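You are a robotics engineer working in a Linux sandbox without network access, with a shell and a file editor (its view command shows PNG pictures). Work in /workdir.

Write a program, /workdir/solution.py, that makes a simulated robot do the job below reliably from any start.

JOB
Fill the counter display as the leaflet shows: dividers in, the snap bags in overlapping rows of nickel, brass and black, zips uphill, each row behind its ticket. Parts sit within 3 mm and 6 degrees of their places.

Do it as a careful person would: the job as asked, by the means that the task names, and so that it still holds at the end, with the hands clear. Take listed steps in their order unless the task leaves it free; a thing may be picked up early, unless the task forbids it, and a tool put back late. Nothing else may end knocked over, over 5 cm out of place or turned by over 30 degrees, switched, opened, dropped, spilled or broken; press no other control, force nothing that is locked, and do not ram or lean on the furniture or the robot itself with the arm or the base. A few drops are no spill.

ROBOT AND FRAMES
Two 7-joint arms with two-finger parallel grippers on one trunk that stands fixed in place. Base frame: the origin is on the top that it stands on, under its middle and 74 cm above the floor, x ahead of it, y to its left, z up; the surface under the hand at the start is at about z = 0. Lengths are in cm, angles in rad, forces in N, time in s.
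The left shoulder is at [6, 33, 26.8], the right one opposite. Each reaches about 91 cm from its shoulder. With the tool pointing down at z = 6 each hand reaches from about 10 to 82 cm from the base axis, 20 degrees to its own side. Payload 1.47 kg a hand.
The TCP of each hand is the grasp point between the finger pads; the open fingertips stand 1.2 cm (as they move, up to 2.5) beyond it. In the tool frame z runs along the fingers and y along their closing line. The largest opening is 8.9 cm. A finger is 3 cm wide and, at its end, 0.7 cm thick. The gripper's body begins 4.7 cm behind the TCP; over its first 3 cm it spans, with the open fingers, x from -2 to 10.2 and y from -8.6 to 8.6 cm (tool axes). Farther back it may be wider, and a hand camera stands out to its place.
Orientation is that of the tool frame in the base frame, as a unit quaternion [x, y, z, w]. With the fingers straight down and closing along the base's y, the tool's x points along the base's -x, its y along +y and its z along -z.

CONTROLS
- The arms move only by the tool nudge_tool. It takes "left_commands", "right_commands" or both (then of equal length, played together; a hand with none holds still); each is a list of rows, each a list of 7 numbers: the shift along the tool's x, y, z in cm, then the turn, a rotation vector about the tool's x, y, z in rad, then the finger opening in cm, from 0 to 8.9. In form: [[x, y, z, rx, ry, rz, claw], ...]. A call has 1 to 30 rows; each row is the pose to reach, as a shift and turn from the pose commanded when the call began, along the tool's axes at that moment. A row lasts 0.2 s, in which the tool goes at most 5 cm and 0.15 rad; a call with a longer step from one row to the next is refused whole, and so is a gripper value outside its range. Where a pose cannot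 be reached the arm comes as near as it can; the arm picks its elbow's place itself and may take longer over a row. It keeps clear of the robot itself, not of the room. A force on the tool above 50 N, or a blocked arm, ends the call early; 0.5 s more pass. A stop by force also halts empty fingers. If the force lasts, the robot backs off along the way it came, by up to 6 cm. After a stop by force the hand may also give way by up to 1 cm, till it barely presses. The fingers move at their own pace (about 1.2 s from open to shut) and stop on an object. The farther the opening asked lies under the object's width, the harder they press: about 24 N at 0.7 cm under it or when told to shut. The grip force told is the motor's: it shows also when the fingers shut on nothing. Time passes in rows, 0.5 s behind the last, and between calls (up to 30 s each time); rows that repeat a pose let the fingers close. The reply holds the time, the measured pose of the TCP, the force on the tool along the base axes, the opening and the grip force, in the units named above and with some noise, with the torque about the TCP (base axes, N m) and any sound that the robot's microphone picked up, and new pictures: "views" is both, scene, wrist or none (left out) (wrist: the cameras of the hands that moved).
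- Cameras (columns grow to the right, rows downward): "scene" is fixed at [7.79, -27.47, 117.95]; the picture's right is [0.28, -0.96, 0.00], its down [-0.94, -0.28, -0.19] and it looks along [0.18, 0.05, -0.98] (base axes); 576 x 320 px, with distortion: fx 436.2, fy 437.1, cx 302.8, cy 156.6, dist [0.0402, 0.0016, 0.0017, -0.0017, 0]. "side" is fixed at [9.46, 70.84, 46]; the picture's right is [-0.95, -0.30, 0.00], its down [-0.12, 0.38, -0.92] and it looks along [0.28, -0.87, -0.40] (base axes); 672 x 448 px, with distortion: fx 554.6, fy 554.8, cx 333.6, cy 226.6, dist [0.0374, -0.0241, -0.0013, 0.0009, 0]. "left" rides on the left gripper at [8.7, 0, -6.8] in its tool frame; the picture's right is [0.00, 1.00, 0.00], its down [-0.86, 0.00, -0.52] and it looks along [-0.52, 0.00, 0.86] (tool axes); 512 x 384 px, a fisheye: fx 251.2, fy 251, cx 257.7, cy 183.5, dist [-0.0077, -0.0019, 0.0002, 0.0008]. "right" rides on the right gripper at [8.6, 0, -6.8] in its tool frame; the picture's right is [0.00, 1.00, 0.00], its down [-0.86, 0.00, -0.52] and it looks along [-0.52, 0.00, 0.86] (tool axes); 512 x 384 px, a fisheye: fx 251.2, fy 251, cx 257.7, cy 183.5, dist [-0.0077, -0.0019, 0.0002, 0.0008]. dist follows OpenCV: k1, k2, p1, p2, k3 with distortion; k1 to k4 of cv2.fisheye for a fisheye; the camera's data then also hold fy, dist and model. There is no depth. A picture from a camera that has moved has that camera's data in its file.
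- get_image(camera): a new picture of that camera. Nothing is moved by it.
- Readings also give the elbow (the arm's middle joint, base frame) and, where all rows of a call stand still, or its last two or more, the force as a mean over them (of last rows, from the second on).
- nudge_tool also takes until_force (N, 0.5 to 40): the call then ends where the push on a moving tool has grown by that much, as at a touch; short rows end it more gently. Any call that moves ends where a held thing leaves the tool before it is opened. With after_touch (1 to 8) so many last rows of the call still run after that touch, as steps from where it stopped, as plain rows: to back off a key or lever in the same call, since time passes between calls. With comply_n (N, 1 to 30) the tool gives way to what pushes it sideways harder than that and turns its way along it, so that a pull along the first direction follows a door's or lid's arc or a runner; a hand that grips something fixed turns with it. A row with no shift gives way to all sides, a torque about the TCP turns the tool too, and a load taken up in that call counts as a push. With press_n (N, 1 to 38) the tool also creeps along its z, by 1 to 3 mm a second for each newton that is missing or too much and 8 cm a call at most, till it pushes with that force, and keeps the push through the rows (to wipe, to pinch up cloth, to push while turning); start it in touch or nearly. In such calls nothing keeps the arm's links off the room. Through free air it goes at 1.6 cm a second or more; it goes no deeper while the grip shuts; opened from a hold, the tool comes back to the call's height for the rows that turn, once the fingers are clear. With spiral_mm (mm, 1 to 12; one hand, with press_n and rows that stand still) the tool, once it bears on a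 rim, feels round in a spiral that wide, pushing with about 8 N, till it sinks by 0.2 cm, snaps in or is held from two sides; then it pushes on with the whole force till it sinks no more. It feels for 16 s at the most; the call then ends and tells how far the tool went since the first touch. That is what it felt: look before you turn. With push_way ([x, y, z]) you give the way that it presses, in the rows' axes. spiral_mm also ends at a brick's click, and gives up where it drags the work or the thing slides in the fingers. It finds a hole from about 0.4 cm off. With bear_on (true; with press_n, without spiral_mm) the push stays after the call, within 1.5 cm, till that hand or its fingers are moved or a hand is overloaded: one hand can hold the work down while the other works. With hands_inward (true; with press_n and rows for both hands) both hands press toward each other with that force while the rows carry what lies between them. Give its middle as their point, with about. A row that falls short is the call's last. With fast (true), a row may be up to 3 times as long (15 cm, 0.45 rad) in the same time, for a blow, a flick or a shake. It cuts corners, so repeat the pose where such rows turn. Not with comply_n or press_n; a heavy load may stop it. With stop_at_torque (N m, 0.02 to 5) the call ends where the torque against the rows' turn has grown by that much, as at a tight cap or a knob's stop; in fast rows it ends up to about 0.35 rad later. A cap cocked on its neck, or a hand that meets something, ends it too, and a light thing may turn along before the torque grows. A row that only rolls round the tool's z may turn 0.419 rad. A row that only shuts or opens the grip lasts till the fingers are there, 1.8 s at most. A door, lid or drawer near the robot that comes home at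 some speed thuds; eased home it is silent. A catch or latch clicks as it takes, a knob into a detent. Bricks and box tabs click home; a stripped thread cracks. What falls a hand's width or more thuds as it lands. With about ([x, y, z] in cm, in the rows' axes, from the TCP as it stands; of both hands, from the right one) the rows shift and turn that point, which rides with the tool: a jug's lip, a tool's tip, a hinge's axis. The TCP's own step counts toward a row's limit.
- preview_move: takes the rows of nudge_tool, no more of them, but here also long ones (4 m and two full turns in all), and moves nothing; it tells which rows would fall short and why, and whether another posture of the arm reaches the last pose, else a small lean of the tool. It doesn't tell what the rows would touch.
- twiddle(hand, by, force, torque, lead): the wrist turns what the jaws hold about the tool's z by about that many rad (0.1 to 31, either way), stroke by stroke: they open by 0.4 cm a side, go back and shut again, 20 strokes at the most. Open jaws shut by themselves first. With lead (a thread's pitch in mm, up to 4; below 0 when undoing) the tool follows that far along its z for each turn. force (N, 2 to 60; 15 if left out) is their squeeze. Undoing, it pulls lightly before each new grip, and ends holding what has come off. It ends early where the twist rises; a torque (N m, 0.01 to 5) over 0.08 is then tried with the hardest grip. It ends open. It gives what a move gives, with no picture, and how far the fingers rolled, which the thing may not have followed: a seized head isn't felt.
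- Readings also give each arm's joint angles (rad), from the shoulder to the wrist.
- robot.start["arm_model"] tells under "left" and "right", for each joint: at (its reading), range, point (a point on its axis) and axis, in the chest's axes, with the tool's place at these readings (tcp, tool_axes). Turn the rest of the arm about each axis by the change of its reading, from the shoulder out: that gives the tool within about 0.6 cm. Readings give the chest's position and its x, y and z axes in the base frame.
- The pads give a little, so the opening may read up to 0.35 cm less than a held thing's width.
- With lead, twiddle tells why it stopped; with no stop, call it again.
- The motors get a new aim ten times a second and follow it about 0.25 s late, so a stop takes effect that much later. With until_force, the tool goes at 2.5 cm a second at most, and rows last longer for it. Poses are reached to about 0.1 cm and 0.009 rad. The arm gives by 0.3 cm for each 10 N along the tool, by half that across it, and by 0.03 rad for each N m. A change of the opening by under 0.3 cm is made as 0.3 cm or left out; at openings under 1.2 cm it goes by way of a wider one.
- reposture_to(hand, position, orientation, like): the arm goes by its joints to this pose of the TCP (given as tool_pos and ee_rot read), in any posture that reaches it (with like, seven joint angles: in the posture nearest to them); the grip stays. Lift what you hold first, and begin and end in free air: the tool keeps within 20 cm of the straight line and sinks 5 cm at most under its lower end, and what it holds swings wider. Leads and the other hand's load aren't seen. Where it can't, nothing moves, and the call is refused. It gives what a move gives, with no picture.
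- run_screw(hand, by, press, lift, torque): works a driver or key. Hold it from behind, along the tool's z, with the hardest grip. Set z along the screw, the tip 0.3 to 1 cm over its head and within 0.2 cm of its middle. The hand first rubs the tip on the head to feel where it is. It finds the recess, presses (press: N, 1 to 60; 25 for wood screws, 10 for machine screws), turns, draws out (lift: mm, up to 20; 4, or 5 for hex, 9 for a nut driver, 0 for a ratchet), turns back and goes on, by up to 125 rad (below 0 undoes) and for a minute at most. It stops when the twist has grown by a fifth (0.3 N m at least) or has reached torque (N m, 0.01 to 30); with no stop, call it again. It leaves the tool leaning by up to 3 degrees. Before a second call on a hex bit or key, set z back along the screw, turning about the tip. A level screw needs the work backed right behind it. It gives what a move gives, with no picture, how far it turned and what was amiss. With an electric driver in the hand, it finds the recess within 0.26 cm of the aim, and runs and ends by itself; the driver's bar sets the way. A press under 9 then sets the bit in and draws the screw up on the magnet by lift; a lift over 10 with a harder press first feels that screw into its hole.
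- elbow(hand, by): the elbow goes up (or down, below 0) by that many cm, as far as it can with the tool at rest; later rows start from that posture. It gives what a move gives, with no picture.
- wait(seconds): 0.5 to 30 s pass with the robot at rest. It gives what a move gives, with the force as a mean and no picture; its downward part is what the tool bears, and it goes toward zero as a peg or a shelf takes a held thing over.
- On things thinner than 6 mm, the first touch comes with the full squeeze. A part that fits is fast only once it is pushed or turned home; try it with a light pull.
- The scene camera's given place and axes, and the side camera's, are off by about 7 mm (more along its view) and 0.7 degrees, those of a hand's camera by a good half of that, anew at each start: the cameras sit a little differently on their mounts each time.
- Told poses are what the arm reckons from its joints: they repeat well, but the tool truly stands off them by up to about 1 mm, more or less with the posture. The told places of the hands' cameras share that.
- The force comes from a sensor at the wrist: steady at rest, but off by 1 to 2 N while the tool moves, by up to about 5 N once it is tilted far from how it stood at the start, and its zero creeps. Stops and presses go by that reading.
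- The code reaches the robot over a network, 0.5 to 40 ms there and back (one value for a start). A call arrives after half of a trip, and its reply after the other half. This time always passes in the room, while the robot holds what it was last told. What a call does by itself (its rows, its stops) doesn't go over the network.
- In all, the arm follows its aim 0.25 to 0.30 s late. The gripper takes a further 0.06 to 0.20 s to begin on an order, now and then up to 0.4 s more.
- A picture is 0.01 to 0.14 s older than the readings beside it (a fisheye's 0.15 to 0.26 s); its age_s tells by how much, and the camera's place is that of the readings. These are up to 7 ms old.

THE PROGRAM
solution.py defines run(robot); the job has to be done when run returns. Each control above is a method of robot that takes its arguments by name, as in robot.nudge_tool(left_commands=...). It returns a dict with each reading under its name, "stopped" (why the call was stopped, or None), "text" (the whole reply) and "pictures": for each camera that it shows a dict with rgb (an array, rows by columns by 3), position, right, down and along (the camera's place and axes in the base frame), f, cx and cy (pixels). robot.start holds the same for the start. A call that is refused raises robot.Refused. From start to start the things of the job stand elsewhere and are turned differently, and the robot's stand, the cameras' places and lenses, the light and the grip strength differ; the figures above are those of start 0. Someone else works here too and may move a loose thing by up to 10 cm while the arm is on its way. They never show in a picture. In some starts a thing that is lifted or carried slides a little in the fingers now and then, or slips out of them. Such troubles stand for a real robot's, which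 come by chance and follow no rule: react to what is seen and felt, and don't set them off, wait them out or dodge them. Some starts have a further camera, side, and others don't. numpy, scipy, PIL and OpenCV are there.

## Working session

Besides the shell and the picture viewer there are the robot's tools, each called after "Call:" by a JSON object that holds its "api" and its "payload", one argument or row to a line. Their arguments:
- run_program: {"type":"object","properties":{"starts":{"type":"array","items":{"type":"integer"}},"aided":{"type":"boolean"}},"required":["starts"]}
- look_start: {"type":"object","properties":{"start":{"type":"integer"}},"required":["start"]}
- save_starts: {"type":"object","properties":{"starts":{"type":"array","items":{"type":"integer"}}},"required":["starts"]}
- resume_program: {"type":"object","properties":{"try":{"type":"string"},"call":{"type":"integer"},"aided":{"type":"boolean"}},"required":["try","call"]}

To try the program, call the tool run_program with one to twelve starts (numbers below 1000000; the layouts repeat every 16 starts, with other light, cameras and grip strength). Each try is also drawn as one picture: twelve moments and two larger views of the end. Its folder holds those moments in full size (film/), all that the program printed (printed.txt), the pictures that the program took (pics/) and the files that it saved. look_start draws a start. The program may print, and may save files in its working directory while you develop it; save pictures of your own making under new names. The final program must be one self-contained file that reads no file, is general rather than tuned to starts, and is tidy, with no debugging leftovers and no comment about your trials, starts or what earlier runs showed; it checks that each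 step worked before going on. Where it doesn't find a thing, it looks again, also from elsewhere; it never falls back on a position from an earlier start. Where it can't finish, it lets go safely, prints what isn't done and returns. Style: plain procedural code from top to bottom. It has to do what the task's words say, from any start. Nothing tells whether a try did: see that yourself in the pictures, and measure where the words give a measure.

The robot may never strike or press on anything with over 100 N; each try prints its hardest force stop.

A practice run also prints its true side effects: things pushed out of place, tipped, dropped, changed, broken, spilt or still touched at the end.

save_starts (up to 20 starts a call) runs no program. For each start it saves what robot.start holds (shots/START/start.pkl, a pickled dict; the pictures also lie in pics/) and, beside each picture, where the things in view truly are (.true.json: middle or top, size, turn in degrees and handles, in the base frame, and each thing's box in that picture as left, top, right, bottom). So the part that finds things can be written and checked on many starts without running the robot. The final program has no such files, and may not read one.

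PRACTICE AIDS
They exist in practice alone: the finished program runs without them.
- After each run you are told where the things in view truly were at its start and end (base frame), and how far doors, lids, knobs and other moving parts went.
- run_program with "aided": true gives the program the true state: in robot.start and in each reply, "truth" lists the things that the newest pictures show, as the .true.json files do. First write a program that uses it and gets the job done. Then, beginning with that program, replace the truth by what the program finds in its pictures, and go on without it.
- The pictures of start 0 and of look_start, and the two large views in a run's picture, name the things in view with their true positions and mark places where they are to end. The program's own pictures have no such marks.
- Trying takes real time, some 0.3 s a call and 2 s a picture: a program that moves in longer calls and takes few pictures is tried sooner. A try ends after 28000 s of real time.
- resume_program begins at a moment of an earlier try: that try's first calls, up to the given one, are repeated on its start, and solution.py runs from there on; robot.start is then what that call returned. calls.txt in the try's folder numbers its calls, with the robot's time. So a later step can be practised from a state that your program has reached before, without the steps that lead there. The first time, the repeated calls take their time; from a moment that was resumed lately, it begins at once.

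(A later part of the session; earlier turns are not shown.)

```bash
cd /workdir; grep -A14 "hand-over True True 0.2 " runs/035_start134/notes.txt | cut -c1-260 | head -24; for s in 128 130 132 136 138; do echo == $s; grep -E "DROP|fallen|pinch|hand-over|RECOVERED|GAVE|SETBACK|REFUSED" runs/035_start$s/notes.txt | grep -v "slipped out" | sed -E 's/ +/ /g; s/ up \[[^]]*\]//' | cut -c1-130 | awk '/pinch missed/{m++; next} /fingers missed/{next} {print} END{print "missed",m}' | head -34; done
```

```text
[92|790]   hand-over True True 0.2 [0.7, 1.1, 0.1] [([32.0, 0.0, 15.9], 0.0, 45)]
[92|793]   route 2 [-1.35 -0.10  0.00  1.85  0.00  1.38 -1.49]
[92|798] REFUSED reposture_to it found no way there; nothing moved [ 0.58 -0.34  0.11  2.71  1.30  0.64 -0.36] [ 1.30  0.59  0.00  1.53  0.00  1.02 -0.26] [ 20.82 -26.36  12.21]
[92|800] REFUSED reposture_to it found no way there; nothing moved [ 0.80  0.13  0.20  2.12  0.63  0.82 -0.29] [ 1.30  0.59  0.00  1.53  0.00  1.02 -0.26] [ 20.82 -26.36  12.21]
[92|801] REFUSED reposture_to it found no way there; nothing moved [ 1.04  0.36  0.11  1.82  0.31  0.92 -0.28] [ 1.30  0.59  0.00  1.53  0.00  1.02 -0.26] [ 20.82 -26.36  12.21]
[92|801]   route 2 [ 1.82  0.71 -0.70  1.51  0.49  1.10 -0.55]
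[92|802] REFUSED reposture_to it found no way there; nothing moved [ 1.56  0.64 -0.43  1.49  0.35  1.05 -0.39] [ 1.82  0.71 -0.70  1.51  0.49  1.10 -0.55] [ 20.82 -26.36  12.21]
[92|802]   route 2 [ 0.78  0.72  0.70  1.51 -0.49  1.10  0.02]
[92|804] REFUSED reposture_to it found no way there; nothing moved [ 0.91  0.64  0.20  1.22 -0.16  1.02  0.02] [ 0.78  0.72  0.70  1.51 -0.49  1.10  0.02] [ 20.82 -26.36  12.21]
[92|804] REFUSED reposture_to it found no way there; nothing moved [ 0.91  0.64  0.20  1.22 -0.16  1.02  0.02] [ 1.30  0.59  0.00  1.53  0.00  1.02 -0.26] [ 20.82 -26.36  12.21]
[92|804] SETBACK the left hand can't get there
[92|814]   lower short 3.21 [0.0, 1.0, 0.8]
[92|815]   lower short 3.20 [-0.1, 0.9, 0.8]
[92|818]   route 2 [-1.35 -0.10  0.00  1.85  0.00  1.38  0.29]
[92|824]   route 2 [ 0.17 -0.36  0.00  2.54  0.00  0.96 -2.57]
== 128
[8|58] DROP divider 0.25 0.999110754361673 1 4
[12|79] fallen [ 41.40 -40.05 0.38] normal [0.04 0.00 1.00] [([42.2, -40.3, 0.3], 179.0, 94), ([53.0, -48.3, 2.7], -22.0, 0)]
[16|133] pinched 0.31 2.79 13.5 [1.8, -1.8, 4.7]
[16|149] hand-over True True 0.33 [0.3, 0.5, 0.0] [([32.1, 0.7, 16.7], 89.0, 46), ([53.0, -48.3, 2.7], -22.0, 0)]
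[19|179] RECOVERED divider 1
[26|246] DROP brass ticket 0.0 2.27770218283793 2 5
[30|264] fallen [ 43.53 -35.52 0.00] normal [0.03 0.03 1.00] [([43.5, -35.5, 0.1], -92.0, 90)]
[30|282] pinched 0.39 6.01 13.0 [-0.7, 1.7, 5.4]
[30|302] hand-over True True 0.2 [0.1, 1.7, 0.1] [([32.1, -10.1, 16.0], 29.0, 45)]
[30|310] REFUSED reposture_to it found no way there; nothing moved [ 1.18 0.08 -0.12 2.26 -1.76 0.27 -0.10] [ 1.71 0.44 -0.55 1.84
[33|337] RECOVERED brass ticket 1
[36|367] DROP black ticket 0.0 1.1417540000831843 1 4
[40|388] fallen [ 39.30 -46.87 0.24] normal [ 0.14 -0.00 0.99] [([39.3, -46.9, 0.4], -99.0, 98)]
[44|420] fallen [ 40.20 -46.63 -0.02] normal [ 0.09 -0.02 1.00] [([40.3, -46.6, 0.1], -98.0, 90)]
[48|452] fallen [ 45.17 -46.67 -0.11] normal [0.00 0.00 1.00] [([45.2, -46.7, 0.1], -99.0, 90)]
[52|513] fallen [ 42.69 -40.54 -0.04] normal [-0.02 -0.00 1.00] [([42.7, -40.5, 0.1], -99.0, 90)]
[56|574] fallen [ 49.08 -37.97 -0.11] normal [ 0.01 -0.01 1.00] [([49.1, -38.0, 0.1], -100.0, 90)]
[60|609] fallen [ 43.01 -40.61 -0.00] normal [ 0.00 -0.01 1.00] [([43.0, -40.6, 0.1], -100.0, 90)]
[64|671] fallen [ 47.70 -40.61 -0.06] normal [-0.00 0.00 1.00] [([47.7, -40.6, 0.1], -100.0, 90)]
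[64|691] GAVE UP no black ticket can be found and brought to its place
[71|732] DROP nickel ticket 0.25 0.8109992380250061 3 6
[75|750] fallen [ 31.97 -36.82 0.14] normal [ 0.04 -0.06 1.00] [([32.0, -36.8, 0.1], 93.0, 90)]
[79|780] fallen [ 32.11 -40.01 0.17] normal [0.05 0.03 1.00] [([32.1, -40.1, 0.1], 93.0, 90)]
[83|816] fallen [ 32.07 -39.97 0.16] normal [ 0.04 -0.02 1.00] [([32.0, -39.9, 0.1], 93.0, 90)]
[87|851] fallen [ 31.97 -46.64 0.17] normal [-0.07 -0.04 1.00] [([32.0, -46.6, 0.1], 93.0, 90)]
[91|884] fallen [ 31.95 -46.79 0.16] normal [-0.06 -0.03 1.00] [([32.0, -46.7, 0.1], 93.0, 90)]
[95|922] fallen [ 27.20 -51.52 0.16] normal [ 0.04 -0.05 1.00] [([27.2, -51.4, 0.1], 93.0, 90)]
[99|954] fallen [ 27.16 -51.70 0.18] normal [-0.02 -0.06 1.00] [([27.2, -51.6, 0.1], 93.0, 90)]
[99|976] GAVE UP no nickel ticket can be found and brought to its place
missed 3
== 130
[8|56] DROP divider 0.25 0.9902099074449998 1 4
[12|75] fallen [ 41.30 -38.45 1.77] normal [-0.07 0.13 0.99] [([40.6, -38.9, 1.7], 121.0, 89), ([49.4, -46.3, 2.7], 31.0, 6)]
[16|107] fallen [ 38.31 -37.54 1.47] normal [-0.03 0.13 0.99] [([37.8, -38.2, 1.5], 121.0, 87), ([49.4, -46.3, 2.7], 31.0, 6)]
[20|146] fallen [ 36.89 -37.04 1.37] normal [-0.06 0.11 0.99] [([36.4, -37.7, 1.3], 125.0, 87), ([49.4, -46.3, 2.7], 31.0, 6)]
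[24|179] fallen [ 36.04 -36.70 1.27] normal [-0.07 0.09 0.99] [([35.6, -37.4, 1.3], 142.0, 89), ([49.4, -46.3, 2.7], 31.0, 6)]
[28|216] fallen [ 35.44 -36.41 1.27] normal [0.00 0.20 0.98] [([35.1, -37.2, 1.4], 97.0, 82), ([49.4, -46.3, 2.7], 31.0, 6)]
[32|261] pinched 0.00 2.8 9.1 [0.5, -1.2, 2.7]
[32|279] hand-over True True 0.31 [1.5, 0.7, 0.2] [([31.9, 0.7, 16.7], -90.0, 47), ([49.5, -46.1, 2.7], 31.0, 6)]
[35|308] RECOVERED divider 5
[43|380] DROP brass ticket 0.25 0.8487780096628229 3 6
[47|399] fallen [ 29.58 -24.47 1.85] normal [-0.05 0.32 0.95] [([29.6, -24.5, 1.9], -83.0, 90)]
[51|430] fallen [ 29.59 -24.52 1.79] normal [-0.06 0.33 0.94] [([29.6, -24.5, 1.9], -83.0, 90)]
[55|459] fallen [ 29.58 -24.54 1.74] normal [-0.05 0.35 0.93] [([29.6, -24.5, 1.9], -82.0, 90)]
[59|487] fallen [ 29.59 -24.53 1.77] normal [-0.06 0.34 0.94] [([29.6, -24.5, 1.9], -82.0, 90)]
[63|516] fallen [ 29.62 -24.51 1.77] normal [-0.07 0.35 0.94] [([29.6, -24.5, 1.9], -82.0, 90)]
[67|545] fallen [ 29.61 -24.49 1.76] normal [-0.06 0.33 0.94] [([29.6, -24.4, 1.9], -82.0, 90)]
[71|574] fallen [ 29.61 -24.48 1.79] normal [-0.06 0.33 0.94] [([29.6, -24.4, 1.9], -82.0, 90)]
[71|586] GAVE UP no brass ticket can be found and brought to its place
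[74|607] DROP black ticket 0.0 1.5074215912214697 1 4
[78|628] fallen [ 30.89 -43.94 3.39] normal [ 0.98 0.20 -0.01] [([31.0, -43.9, 3.4], -79.0, 0)]
[82|666] RECOVERED black ticket 1
[102|763] DROP nickel ticket 0.25 0.9861241829663782 3 6
[106|782] fallen [ 36.97 -41.84 0.15] normal [ 0.03 -0.02 1.00] [([37.0, -41.8, 0.1], -53.0, 90)]
[106|796] pinched 0.20 5.99 9.7 [0.7, 0.6, 5.3]
[106|811] hand-over True True 0.2 [0.5, 0.6, 0.4] [([32.0, 0.0, 16.0], 0.0, 45)]
[109|842] RECOVERED nickel ticket 1
missed 7
== 132
[8|52] DROP divider 0.0 2.682638528921052 2 5
[12|70] fallen [ 36.89 -42.24 0.54] normal [0.04 0.01 1.00] [([36.0, -42.3, 0.6], -19.0, 90), ([44.5, -45.7, 2.7], 11.0, 0)]
[16|90] fallen [ 36.94 -42.26 0.60] normal [ 0.05 -0.01 1.00] [([36.0, -42.3, 0.6], -19.0, 90), ([44.5, -45.7, 2.7], 11.0, 0)]
[20|125] fallen [ 37.02 -49.12 0.54] normal [ 0.07 -0.01 1.00] [([36.1, -49.2, 0.5], -14.0, 86), ([44.5, -45.7, 2.7], 11.0, 0)]
[24|158] fallen [ 37.09 -52.48 0.26] normal [0.16 0.00 0.99] [([36.2, -52.6, 0.4], 3.0, 84), ([44.5, -45.7, 2.7], 11.0, 0)]
[28|210] pinched 0.43 2.8 13.2 [-0.1, -0.5, 3.6]
[28|226] hand-over True True 0.32 [0.0, -1.4, -0.2] [([31.7, 0.5, 16.6], -61.0, 44), ([44.5, -45.7, 2.7], 11.0, 0)]
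[31|255] RECOVERED divider 3
[33|282] REFUSED reposture_to it found no way there; nothing moved [-0.33 -0.06 -0.00 2.40 -0.00 0.80 -2.08] [-0.67 -0.54 0.64 2.5
[33|284] REFUSED reposture_to it found no way there; nothing moved [-0.46 -0.29 0.28 2.47 -0.90 0.17 -1.99] [-0.67 -0.54 0.64 2.55
[38|325] DROP brass ticket 0.0 2.6004009864403477 2 5
[42|345] fallen [ 33.40 -33.25 3.94] normal [-1.00 -0.00 0.05] [([33.4, -33.3, 3.8], -101.0, 62)]
[46|380] fallen [ 29.40 -33.50 0.04] normal [-0.00 -0.03 1.00] [([29.4, -33.4, 0.1], -3.0, 90)]
[46|395] REFUSED reposture_to it found no way there; nothing moved [-1.69 -0.47 1.35 2.50 -2.51 -0.86 -0.81] [-1.54 -0.69 1.03 2.4
[50|410] fallen [ 31.07 -33.98 0.07] normal [0.04 0.00 1.00] [([31.0, -34.0, 0.1], -2.0, 90)]
[54|439] fallen [ 32.71 -34.73 0.02] normal [0.02 0.05 1.00] [([32.7, -34.7, 0.1], -2.0, 90)]
[58|471] fallen [ 32.91 -34.76 0.06] normal [ 0.01 -0.01 1.00] [([32.9, -34.7, 0.1], -2.0, 90)]
[62|503] fallen [ 29.88 -35.79 0.05] normal [-0.04 0.01 1.00] [([29.9, -35.7, 0.1], -1.0, 90)]
[66|538] fallen [ 29.93 -35.81 0.05] normal [-0.03 0.01 1.00] [([30.0, -35.7, 0.1], -1.0, 90)]
[66|556] GAVE UP no brass ticket can be found and brought to its place
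[69|576] DROP black ticket 0.0 1.8482410696406022 3 6
[73|598] fallen [ 36.49 -43.02 0.39] normal [-0.04 0.01 1.00] [([36.5, -43.0, 0.5], -94.0, 90)]
[77|629] fallen [ 36.43 -45.75 -0.01] normal [ 0.00 -0.01 1.00] [([36.4, -45.8, 0.1], -90.0, 90)]
[81|658] fallen [ 37.06 -47.32 -0.02] normal [-0.02 -0.01 1.00] [([37.0, -47.3, 0.1], -89.0, 90)]
[85|692] fallen [ 37.05 -47.30 -0.07] normal [0.00 0.00 1.00] [([37.0, -47.3, 0.1], -89.0, 90)]
[89|723] fallen [ 37.82 -49.06 -0.03] normal [-0.00 -0.00 1.00] [([37.8, -49.1, 0.1], -89.0, 90)]
[89|737] pinched 0.23 5.98 13.6 [-0.1, -1.1, 4.6]
[89|752] hand-over True True 0.21 [-1.3, -0.3, -1.1] [([32.0, -0.1, 15.9], 0.0, 45)]
[92|785] RECOVERED black ticket 5
[97|812] fallen [ 32.46 -59.17 2.47] normal [-1.00 0.01 0.01] [([32.5, -59.1, 2.2], -91.0, 0)]
[101|830] fallen [ 32.56 -59.22 2.36] normal [-1.00 0.01 -0.03] [([32.5, -59.1, 2.2], -91.0, 0)]
[103|850] DROP nickel ticket 0.0 2.629337399885004 2 5
[107|871] fallen [ 27.85 -59.05 0.17] normal [-0.07 -0.02 1.00] [([27.9, -58.9, 0.1], -107.0, 90)]
[111|890] fallen [ 27.84 -59.04 0.22] normal [-0.04 -0.05 1.00] [([27.9, -58.9, 0.1], -107.0, 90)]
== 136
[8|56] DROP divider 0.0 2.3575885159471954 2 5
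[12|77] fallen [ 41.09 -45.31 0.23] normal [0.01 0.00 1.00] [([43.5, -49.7, 2.7], -23.0, 6), ([40.2, -44.9, 0.2], -25.0, 90)]
[16|109] fallen [ 40.49 -43.47 0.14] normal [-0.01 0.00 1.00] [([43.5, -49.7, 2.7], -23.0, 6), ([39.6, -43.2, 0.2], -24.0, 90)]
[20|162] pinched 0.45 2.82 12.7 [-0.1, -0.2, 4.7]
[20|180] hand-over True True 0.29 [-1.2, -1.7, 1.5] [([43.5, -49.7, 2.7], -23.0, 6), ([31.9, 0.6, 16.6], -90.0, 45)]
[23|210] RECOVERED divider 2
[28|266] fallen [ 44.58 -50.49 1.89] normal [-0.02 -0.01 1.00] [([45.5, -50.8, 1.8], -38.0, 90), ([37.8, -16.7, 2.9], -91.0, 0)]
[32|291] fallen [ 44.67 -50.44 1.81] normal [-0.03 0.01 1.00] [([45.5, -50.8, 1.8], -38.0, 90), ([37.8, -16.7, 2.9], -91.0, 0)]
[36|317] fallen [ 44.66 -50.45 1.81] normal [-0.03 0.01 1.00] [([45.5, -50.8, 1.8], -38.0, 90), ([37.8, -16.7, 2.9], -91.0, 0)]
[40|342] fallen [ 44.65 -50.44 1.83] normal [-0.04 0.02 1.00] [([45.5, -50.8, 1.8], -38.0, 90), ([37.8, -16.7, 2.9], -91.0, 0)]
[44|365] fallen [ 44.69 -50.37 1.82] normal [-0.03 0.01 1.00] [([45.5, -50.8, 1.8], -38.0, 90), ([37.8, -16.7, 2.9], -91.0, 0)]
[48|387] fallen [ 44.66 -50.45 1.81] normal [-0.03 0.01 1.00] [([45.5, -50.8, 1.8], -38.0, 90), ([37.8, -16.7, 2.9], -91.0, 0)]
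[52|410] fallen [ 44.64 -50.48 1.80] normal [-0.03 0.01 1.00] [([45.5, -50.8, 1.8], -38.0, 90), ([37.8, -16.7, 2.9], -91.0, 0)]
[52|410] GAVE UP no divider can be found and brought to its place
[54|433] DROP brass ticket 0.0 1.3922121272606767 3 6
[58|456] fallen [ 34.62 -42.17 1.89] normal [ 1.00 -0.07 -0.01] [([34.6, -42.1, 2.2], 86.0, 180)]
[62|474] fallen [ 34.68 -42.06 2.35] normal [-1.00 0.06 -0.06] [([34.6, -42.1, 2.2], 86.0, 180)]
[67|526] RECOVERED brass ticket 1
[70|549] DROP black ticket 0.25 0.4197101223813471 2 5
[74|566] fallen [ 35.32 -39.90 2.26] normal [ 1.00 -0.04 0.06] [([35.2, -39.9, 2.2], -92.0, 0)]
[178|1071] GAVE UP no black ticket can be found and brought to its place
[185|1119] DROP nickel ticket 0.25 0.8205032620630982 1 5
[189|1138] fallen [ 30.22 -47.09 1.09] normal [ 0.05 -0.02 1.00] [([30.1, -47.0, 0.9], -94.0, 87)]
[193|1172] fallen [ 29.10 -42.81 0.55] normal [-0.16 -0.07 0.98] [([29.1, -42.7, 0.3], -75.0, 94)]
[197|1208] fallen [ 29.07 -42.63 0.38] normal [-0.19 0.00 0.98] [([29.1, -42.7, 0.3], -75.0, 94)]
[201|1227] fallen [ 29.10 -42.81 0.55] normal [-0.15 -0.08 0.99] [([29.1, -42.7, 0.3], -75.0, 94)]
[205|1248] fallen [ 29.08 -42.82 0.48] normal [-0.18 -0.08 0.98] [([29.1, -42.7, 0.3], -75.0, 94)]
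[209|1284] fallen [ 29.02 -42.59 0.41] normal [-0.18 0.02 0.98] [([29.1, -42.7, 0.3], -75.0, 94)]
[213|1303] fallen [ 29.06 -42.79 0.53] normal [-0.15 -0.08 0.99] [([29.1, -42.7, 0.3], -75.0, 94)]
[213|1323] GAVE UP no nickel ticket can be found and brought to its place
missed 
== 138
[8|59] DROP divider 0.0 2.929398356879345 3 6
[12|80] fallen [ 38.63 -37.92 0.31] normal [0.10 0.00 1.00] [([37.8, -37.9, 0.4], -5.0, 84), ([44.8, -48.8, 2.7], -7.0, 0)]
[16|112] fallen [ 38.61 -39.91 0.32] normal [ 0.09 -0.02 1.00] [([37.7, -39.9, 0.4], -6.0, 84), ([44.8, -48.8, 2.7], -7.0, 0)]
[20|145] fallen [ 38.61 -41.96 0.21] normal [ 0.11 -0.01 0.99] [([37.7, -41.9, 0.4], -7.0, 84), ([44.9, -48.9, 2.7], -7.0, 0)]
[24|178] fallen [ 39.18 -40.51 0.10] normal [ 0.03 -0.02 1.00] [([38.3, -40.5, 0.2], -8.0, 90), ([45.1, -48.8, 2.7], -8.0, 0)]
[32|251] fallen [ 39.30 -40.65 0.33] normal [ 0.02 -0.00 1.00] [([38.6, -40.6, 0.2], -8.0, 90), ([45.5, -48.9, 2.7], -8.0, 3)]
[36|286] fallen [ 39.48 -40.62 0.18] normal [-0.00 -0.00 1.00] [([38.6, -40.6, 0.2], -8.0, 90), ([47.2, -45.1, 2.7], -9.0, 4)]
[36|302] pinched 0.70 2.81 15.4 [-1.1, -1.1, 4.9]
[36|320] hand-over True True 0.32 [0.0, -0.4, 0.2] [([31.8, 0.8, 16.6], -90.0, 44), ([47.1, -45.1, 2.7], -9.0, 0)]
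[39|351] RECOVERED divider 6
[47|421] DROP brass ticket 0.25 0.7110919997257934 1 4
[51|442] fallen [ 31.00 -38.63 0.20] normal [-0.13 0.04 0.99] [([31.0, -38.7, 0.4], -94.0, 82)]
[51|458] pinched 0.26 5.99 15.5 [1.0, -0.8, 6.5]
[51|460] REFUSED reposture_to it found no way there; nothing moved [ 1.42 -0.51 -1.35 2.55 2.45 -0.85 -2.47] [ 0.68 -0.32 0.00 2.7
[51|462] REFUSED reposture_to it found no way there; nothing moved [ 1.11 -0.42 -0.74 2.60 2.02 -0.15 -2.39] [ 0.68 -0.32 0.00 2.7
[51|475] hand-over True True 0.19 [-0.5, -2.7, 1.3] [([31.8, -0.1, 16.0], 0.0, 44)]
[54|509] RECOVERED brass ticket 1
[57|539] DROP black ticket 0.0 2.7662713430784995 3 6
[61|557] fallen [ 29.04 -39.10 0.02] normal [ 0.02 -0.02 1.00] [([29.0, -39.1, 0.1], -140.0, 90)]
[65|575] fallen [ 29.06 -39.08 0.02] normal [-0.01 0.01 1.00] [([29.0, -39.1, 0.1], -140.0, 90)]
[69|608] fallen [ 27.10 -43.46 0.14] normal [-0.01 0.02 1.00] [([27.3, -43.5, 0.1], -140.0, 90)]
[73|659] fallen [ 25.26 -39.01 0.05] normal [-0.04 0.04 1.00] [([25.5, -39.0, 0.1], -140.0, 90)]
[77|707] fallen [ 26.57 -42.14 0.13] normal [-0.05 0.05 1.00] [([26.8, -42.2, 0.1], -140.0, 90)]
[81|758] fallen [ 26.65 -37.44 0.09] normal [ 0.01 -0.01 1.00] [([26.9, -37.4, 0.1], -140.0, 90)]
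[85|808] fallen [ 26.73 -42.17 0.03] normal [ 0.04 -0.05 1.00] [([26.9, -42.2, 0.1], -141.0, 90)]
[89|860] fallen [ 26.73 -37.28 0.06] normal [-0.02 0.01 1.00] [([27.0, -37.3, 0.1], -141.0, 90)]
[89|898] GAVE UP no black ticket can be found and brought to its place
[96|936] DROP nickel ticket 0.25 0.6795883436202784 1 5
[100|957] fallen [ 28.04 -44.60 0.39] normal [ 0.01 -0.08 1.00] [([28.0, -44.5, 0.3], -92.0, 92)]
[104|990] fallen [ 28.08 -51.65 0.05] normal [0.11 0.03 0.99] [([28.1, -51.6, 0.2], -93.0, 91)]
[108|1024] fallen [ 25.69 -57.79 0.17] normal [-0.03 -0.03 1.00] [([25.6, -57.8, 0.1], -93.0, 90)]
[108|1038] pinched 0.21 5.99 14.8 [0.1, 0.4, 4.8]
[108|1054] hand-over True True 0.19 [-0.4, -0.5, 0.0] [([31.9, -0.1, 15.9], 0.0, 45)]
[111|1082] RECOVERED nickel ticket 3
```

```bash
cd /workdir; awk -F'[][|]' '$2>=23 && $2<=36' runs/035_start136/notes.txt | sed -E 's/ +/ /g' | cut -c1-170 | head -36; echo ....; awk -F'[][|]' '$2>=74 && $2<=92' runs/035_start136/notes.txt | sed -E 's/ +/ /g'| cut -c1-150 | head -30; echo ...; awk -F'[][|]' '$2>=65 && $2<=77' runs/035_start138/notes.txt | grep -v "plate?" | sed -E 's/ +/ /g'| cut -c1-150 | head -24
```

```text
[23|210] display 0.92 [ 36.78 -20.91 0.04] -90.98
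[23|210] seated TRUE [-4.22 1.03 2.90] yaw -0 tilt 0
[23|210] RECOVERED divider 2
[23|210] guesses divider ['0.82 (43,-50)', '0.54 (23,-34)', '0.50 (48,-8)', '0.48 (50,-49)', '0.46 (48,-38)']
[23|210] route 2 [-1.35 -0.10 0.00 1.85 -0.00 1.38 0.29]
[23|218] route 2 [-0.13 0.19 0.00 2.09 -0.39 1.17 2.42]
[24|223] plate 0.88 15 [ 43.60 -49.76 0.00] err [-0.02 -0.12] 0.1
[24|223] divider at [ 43.60 -49.76 0.00] plan right [ 0.00 0.00 -1.00] [-0.40 -0.05 0.00 2.41 -0.00 0.78 1.57]
[25|228] plate 0.92 22 [ 43.59 -49.77 0.02] err [-0.02 -0.11] 0.0
[25|234] gripped 0.29 24.9 [0.2, 0.1, 0.1]
[25|236] SETBACK the divider slipped out of the fingers
[25|236] SLIP divider tool [ 43.82 -49.08 13.30] lifts 2
[25|236] after scene [('row divider', [45.5, -50.8, 1.8], -38.0, 90), ('row divider', [37.8, -16.7, 2.9], -91.0, 0), ('divider rest', [45.2, -50.4, 0.8], -113.0, 0)]
[25|236] after right [('row divider', [45.5, -50.8, 1.8], -38.0, 90), ('row divider', [37.8, -16.7, 2.9], -91.0, 0), ('divider rest', [45.2, -50.4, 0.8], -113.0, 0)]
[25|236] STOP reposture_to stopped (right hand): the held thing left the tool; the commanded pose is now the measured one
[25|240] route 2 [-1.32 0.62 1.27 1.83 2.50 -1.19 -0.24]
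[26|245] route 3 [ 0.17 0.26 0.00 2.06 -0.60 1.29 -0.69]
[27|254] route 2 [-1.35 -0.10 0.00 1.85 0.00 1.38 -1.21]
[27|259] route 2 [1.03 0.94 0.00 1.15 0.70 0.54 2.08]
[28|266] plate? 0.72 87 [ 44.58 -50.49 1.89] [ 0.92 -0.38 0.01]
[28|266] plate? 0.43 54 [ 45.45 -48.33 2.12] [ 0.89 -0.37 0.28]
[28|266] plate? 0.58 70 [ 43.96 -52.04 1.82] [ 0.92 -0.39 0.00]
[28|266] plate? 0.41 49 [ 45.89 -47.05 2.49] [ 0.81 -0.34 0.47]
[28|266] fallen [ 44.58 -50.49 1.89] up [ 0.92 -0.38 0.01] normal [-0.02 -0.01 1.00] [([45.5, -50.8, 1.8], -38.0, 90), ([37.8, -16.7, 2.9], -91.0, 0)]
[28|266] goals ['[-6.47 2.68] 0.76', '[-4.95 4.95] 0.77', '[1.91 4.62] 0.83']
[28|266] route 2 [-1.35 -0.10 0.00 1.86 -0.00 1.38 1.79]
[28|274] route 2 [-1.00 -0.26 0.00 2.71 1.01 0.85 0.98]
[29|280] route 2 [-0.61 0.32 0.00 1.78 0.19 1.34 0.49]
[31|288] route 2 [ 0.14 0.28 0.00 2.05 -0.62 1.28 -0.71]
[32|291] plate? 0.86 145 [ 44.67 -50.44 1.81] [ 0.92 -0.39 0.04]
[32|291] plate? 0.58 97 [ 43.85 -52.42 1.83] [ 0.92 -0.39 0.05]
[32|291] plate? 0.43 74 [ 46.16 -46.92 1.82] [-0.92 0.39 -0.05]
[32|291] plate? 0.42 70 [ 42.81 -54.90 1.84] [-0.92 0.39 -0.06]
[32|291] fallen [ 44.67 -50.44 1.81] up [ 0.92 -0.39 0.04] normal [-0.03 0.01 1.00] [([45.5, -50.8, 1.8], -38.0, 90), ([37.8, -16.7, 2.9], -91.0, 0)]
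[32|291] goals ['[-4.95 4.95] 0.74', '[-6.47 2.68] 0.76', '[-1.85 -0.77] 0.81']
[32|291] route 2 [-1.00 -0.26 0.00 2.71 1.01 0.85 0.98]
....
[74|566] plate? 0.86 37 [ 35.32 -39.90 2.26] [-0.06 0.01 1.00] ink 0.160 0.000 0.23
[74|566] plate? 0.50 39 [ 23.57 -47.69 0.89] [ 0.40 0.87 -0.27] ink 0.125 0.109 0.44
[74|566] plate? 0.44 20 [ 24.09 -46.94 2.06] [ 0.09 -0.10 0.99] ink 0.192 0.000 0.54
[74|566] plate? 0.55 22 [ 30.19 -32.54 1.29] [ 0.13 -0.26 0.96] ink 0.055 0.000 0.37
[74|566] plate? 0.41 31 [ 30.50 -34.66 4.17] [-0.00 -0.84 0.55] ink 0.034 0.027 0.45
[74|566] plate? 0.46 17 [ 36.11 -33.40 1.61] [-0.06 0.00 1.00] ink 0.035 0.000 0.38
[74|566] fallen [ 35.32 -39.90 2.26] up [-0.06 0.01 1.00] normal [ 1.00 -0.04 0.06] [([35.2, -39.9, 2.2], -92.0, 0)]
[75|572] plate 0.82 9 [ 35.38 -39.97 -0.01] err [0.06 0.18] -0.6
[75|572] black ticket at [ 35.38 -39.97 0.00] plan right [ 0.25 0.00 -0.97] [-0.05 -0.42 0.00 2.79 -0.35 0.80 -1.33]
[76|577] plate 1.00 5 [ 35.26 -39.96 0.00] err [0.06 0.07] -0.5
[76|583] gripped 0.19 23.7 [0.8, 0.1, 0.5]
[76|584] STOP nudge_tool stopped in row 3 (right hand): the held thing left the tool; the commanded pose is now the measured one
[76|586] SETBACK the black ticket slipped out of the fingers
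[76|586] SLIP black ticket tool [ 35.39 -38.84 12.73] lifts 6
[76|586] after scene [('black ticket', [37.4, -40.9, 0.3], -99.0, 83)]
[76|586] after right [('black ticket', [37.4, -40.9, 0.3], -99.0, 83)]
[76|586] STOP reposture_to stopped (right hand): the held thing left the tool; the commanded pose is now the measured one
[76|589] route 2 [-1.70 0.60 1.87 2.30 2.50 -1.13 0.13]
[79|602] route 2 [-0.15 -0.59 0.00 2.71 -0.00 1.02 -2.12]
[80|608] plate? 0.53 42 [ 23.52 -47.71 0.82] [ 0.40 0.90 -0.17] ink 0.107 0.097 0.45
[80|608] plate? 0.46 38 [ 24.13 -46.81 2.02] [-0.25 -0.47 0.85] ink 0.148 0.123 0.45
[80|608] plate? 0.56 29 [ 30.05 -32.71 1.01] [ 0.13 -0.12 0.98] ink 0.043 0.000 0.39
[80|608] plate? 0.44 33 [ 30.44 -34.66 4.17] [-0.02 -0.84 0.54] ink 0.053 0.040 0.41
[80|608] route 2 [ 0.31 -0.63 -2.11 2.90 -2.50 -0.48 -2.70]
[81|616] plate 0.00 0 [ 19.99 -46.59 0.00] err [ 8.34 -16.31] 45.0
[81|616] route 2 [ 1.23 0.60 -1.87 2.30 -2.50 -1.13 -1.40]
[83|624] route 2 [-0.16 -0.49 0.00 2.64 -0.00 0.99 -0.56]
[85|638] plate? 0.55 38 [ 23.59 -47.50 1.03] [-0.46 -0.81 0.37] ink 0.128 0.126 0.44
[85|638] plate? 0.51 36 [ 24.34 -47.61 2.40] [-0.37 -0.90 0.23] ink 0.212 0.113 0.44
[85|638] plate? 0.50 18 [ 24.46 -48.05 5.90] [ 0.79 -0.48 -0.38] ink 0.141 0.126 0.45
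...
[65|575] fallen [ 29.06 -39.08 0.02] up [-0.64 0.77 -0.01] normal [-0.01 0.01 1.00] [([29.0, -39.1, 0.1], -140.0, 90)]
[65|575] goals ['[-1.91 -4.62] 0.42', '[-1.41 1.41] 0.48', '[-1.34 -3.23] 0.53']
[65|586] lower short 0.56 [-0.4, -0.1, 1.5]
[65|587] lower short 0.56 [-0.1, -0.1, 1.3]
[65|587] drag [-1.91 -4.62 0.00] [ 0.03 -0.02 -0.04] [-0.1, -0.1, 1.3]
[65|591] dragged [-1.83 -4.56 -0.07] [0.2, 1.6, 4.5]
[69|608] fallen [ 27.10 -43.46 0.14] up [-0.64 0.77 -0.02] normal [-0.01 0.02 1.00] [([27.3, -43.5, 0.1], -140.0, 90)]
[69|608] goals ['[-1.91 4.62] 0.40', '[-2.47 2.47] 0.40', '[0.00 5.00] 0.41']
[69|639] lower short 0.56 [-0.4, -0.2, 0.9]
[69|640] lower short 0.56 [-0.5, 0.2, 0.6]
[69|640] drag [-1.91 4.62 0.00] [ 0.04 -0.07 -0.04] [-0.5, 0.2, 0.6]
[69|644] dragged [-1.79 4.55 -0.06] [-0.2, -2.3, 7.6]
[73|659] fallen [ 25.26 -39.01 0.05] up [-0.63 0.77 -0.05] normal [-0.04 0.04 1.00] [([25.5, -39.0, 0.1], -140.0, 90)]
[73|659] goals ['[ 1.34 -3.23] 0.38', '[ 1.91 -4.62] 0.39', '[-0.00 -3.50] 0.41']
[73|689] lower short 0.56 [-0.5, 0.3, 1.1]
[73|690] lower short 0.57 [-0.4, 0.2, 0.6]
[73|690] drag [ 1.34 -3.23 0.00] [ 0.06 -0.02 -0.03] [-0.4, 0.2, 0.6]
[73|692] dragged [ 1.40 -3.22 -0.06] [-0.9, 1.4, 5.0]
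[77|707] fallen [ 26.57 -42.14 0.13] up [-0.64 0.77 -0.07] normal [-0.05 0.05 1.00] [([26.8, -42.2, 0.1], -140.0, 90)]
[77|707] goals ['[0.00 5.00] 0.51', '[-1.41 1.41] 0.55', '[0.00 3.50] 0.56']
[77|738] lower short 0.57 [-0.5, -0.1, 1.0]
[77|739] lower short 0.58 [-0.5, 0.3, 1.0]
[77|739] drag [0.00 5.00 0.00] [ 0.03 -0.03 -0.02] [-0.5, 0.3, 1.0]
[77|743] dragged [ 0.06 4.91 -0.06] [-0.9, -1.9, 7.9]
```

```bash
cd /workdir; grep -h -B3 "STOP reposture_to" runs/02[5-9]*/notes.txt runs/03*/notes.txt | grep -E "STOP|SETBACK" | sed -E 's/ +/ /g' | cut -c1-110 | sort | uniq -c | sort -rn | awk '{$2="";print}' | sed -E 's/^ *[0-9]+ //' | sort | uniq -c | sort -rn | head -20; grep -l "SLIP" runs/02[5-9]*/notes.txt runs/031*/notes.txt | wc -l;  grep -H -A3 " SLIP" runs/02[5-9]*/notes.txt runs/031*/notes.txt | grep -E "SLIP|STOP" | cut -c1-150
```

```text
      7  STOP reposture_to stopped (right hand): the held thing left the tool; the commanded pose is now the m
      1  STOP reposture_to stopped (right hand): the held thing left the tool; the commanded pose is now the mea
      1  STOP reposture_to stopped (left hand): the force on the tool passed its limit at 50 N (the readings a
13
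runs/027_start36/notes.txt:[46|384] SLIP brass bag tool [23.69 14.74 13.62] lifts 10
runs/028_start55/notes.txt:[13|96] SLIP divider tool [ 38.97 -47.40  13.30] lifts 2
runs/028_start55/notes.txt:[20|140] SLIP divider tool [ 32.17 -22.44   9.64] lifts 3
runs/029_start64/notes.txt:[8|62] SLIP divider tool [ 45.42 -39.77  14.26] lifts 1
runs/029_start64/notes.txt:[20|196] SLIP brass ticket tool [ 38.46 -39.77  13.49] lifts 2
runs/029_start65/notes.txt:[8|54] SLIP divider tool [ 39.47 -31.95  14.35] lifts 1
runs/029_start65/notes.txt:[23|188] SLIP brass ticket tool [ 34.55 -27.43  13.46] lifts 2
runs/029_start66/notes.txt:[8|59] SLIP divider tool [ 48.53 -46.90  14.28] lifts 1
runs/029_start66/notes.txt:[23|188] SLIP brass ticket tool [ 34.61 -25.94  13.49] lifts 2
runs/029_start68/notes.txt:[8|56] SLIP divider tool [ 36.65 -37.68  14.27] lifts 1
runs/029_start68/notes.txt:[20|188] SLIP nickel ticket tool [ 30.24 -32.38  13.42] lifts 2
runs/029_start68/notes.txt:[58|368] SLIP nickel ticket tool [36.82  7.96  4.12] lifts 2
runs/029_start69/notes.txt:[8|60] SLIP divider tool [ 43.05 -44.93  14.31] lifts 1
runs/029_start69/notes.txt:[23|187] SLIP brass ticket tool [ 32.60 -34.48  13.73] lifts 2
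runs/029_start69/notes.txt:[38|298] SLIP brass ticket tool [10.26 13.75  4.55] lifts 2
runs/029_start71/notes.txt:[8|58] SLIP divider tool [ 41.65 -48.67  14.29] lifts 1
runs/029_start71/notes.txt:[31|221] SLIP brass ticket tool [ 33.06 -39.68  13.75] lifts 2
runs/029_start74/notes.txt:[8|58] SLIP divider tool [ 36.94 -40.29  14.30] lifts 1
runs/029_start74/notes.txt:[23|178] SLIP nickel ticket tool [ 30.76 -45.30  13.40] lifts 2
runs/029_start83/notes.txt:[8|58] SLIP divider tool [36.09 34.87 14.35] lifts 1
runs/029_start83/notes.txt:[19|126] SLIP brass ticket tool [27.88 33.83 13.45] lifts 2
runs/031_start104/notes.txt:[8|57] SLIP divider tool [ 46.38 -51.60  13.33] lifts 1
runs/031_start104/notes.txt:[11|76] SLIP divider tool [ 46.23 -51.62  13.37] lifts 2
runs/031_start104/notes.txt:[43|360] SLIP brass bag tool [ 24.57 -32.87  16.83] lifts 10
runs/031_start104/notes.txt:[59|499] SLIP brass bag tool [30.85 -3.78 15.72] lifts 14
runs/031_start105/notes.txt:[8|55] SLIP divider tool [ 44.54 -46.03  13.32] lifts 1
runs/031_start105/notes.txt:[63|478] SLIP brass bag tool [20.69 12.93 14.83] lifts 11
runs/031_start108/notes.txt:[22|160] SLIP brass bag tool [31.53 -0.03  4.27] lifts 4
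```

```bash
cd /workdir; grep -H -B4 "STOP reposture_to" runs/02[5-9]*/notes.txt runs/03*/notes.txt | grep -E "STOP|SETBACK|DROP" | sed -E 's/ +/ /g; s/runs.//; s/notes.txt//' | cut -c1-130; cat runs/035_start136/calls.txt | awk '$0 ~ /./' | sed -n '1,3p'; grep -n -E " (23[3-7])\." runs/035_start136/calls.txt | cut -c1-200 | head
```

```text
027_start36/:[46|383] STOP reposture_to stopped (right hand): the held thing left the tool; the commanded pose is now the measured
029_start64/:[18|166] STOP reposture_to stopped (left hand): the force on the tool passed its limit at 50 N (the readings are from
031_start104/:[43|358] STOP reposture_to stopped (right hand): the held thing left the tool; the commanded pose is now the measure
031_start104/:[59|497] STOP reposture_to stopped (right hand): the held thing left the tool; the commanded pose is now the measure
031_start105/:[8|54] STOP reposture_to stopped (right hand): the held thing left the tool; the commanded pose is now the measured 
031_start105/:[63|477] STOP reposture_to stopped (right hand): the held thing left the tool; the commanded pose is now the measure
034_start126/:[79|632] STOP reposture_to stopped (right hand): the held thing left the tool; the commanded pose is now the measure
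035_start136/-[25|236] SETBACK the divider slipped out of the fingers
035_start136/:[25|236] STOP reposture_to stopped (right hand): the held thing left the tool; the commanded pose is now the measure
035_start136/-[76|586] SETBACK the black ticket slipped out of the fingers
035_start136/:[76|586] STOP reposture_to stopped (right hand): the held thing left the tool; the commanded pose is now the measure
1 0.1 s get_image
2 3.4 s reposture_to
3 6.8 s reposture_to
143:143 233.8 s nudge_tool
144:144 235.0 s nudge_tool
145:145 236.1 s nudge_tool
146:146 237.7 s wait
147:147 237.7 s get_image
148:148 237.7 s get_image
```

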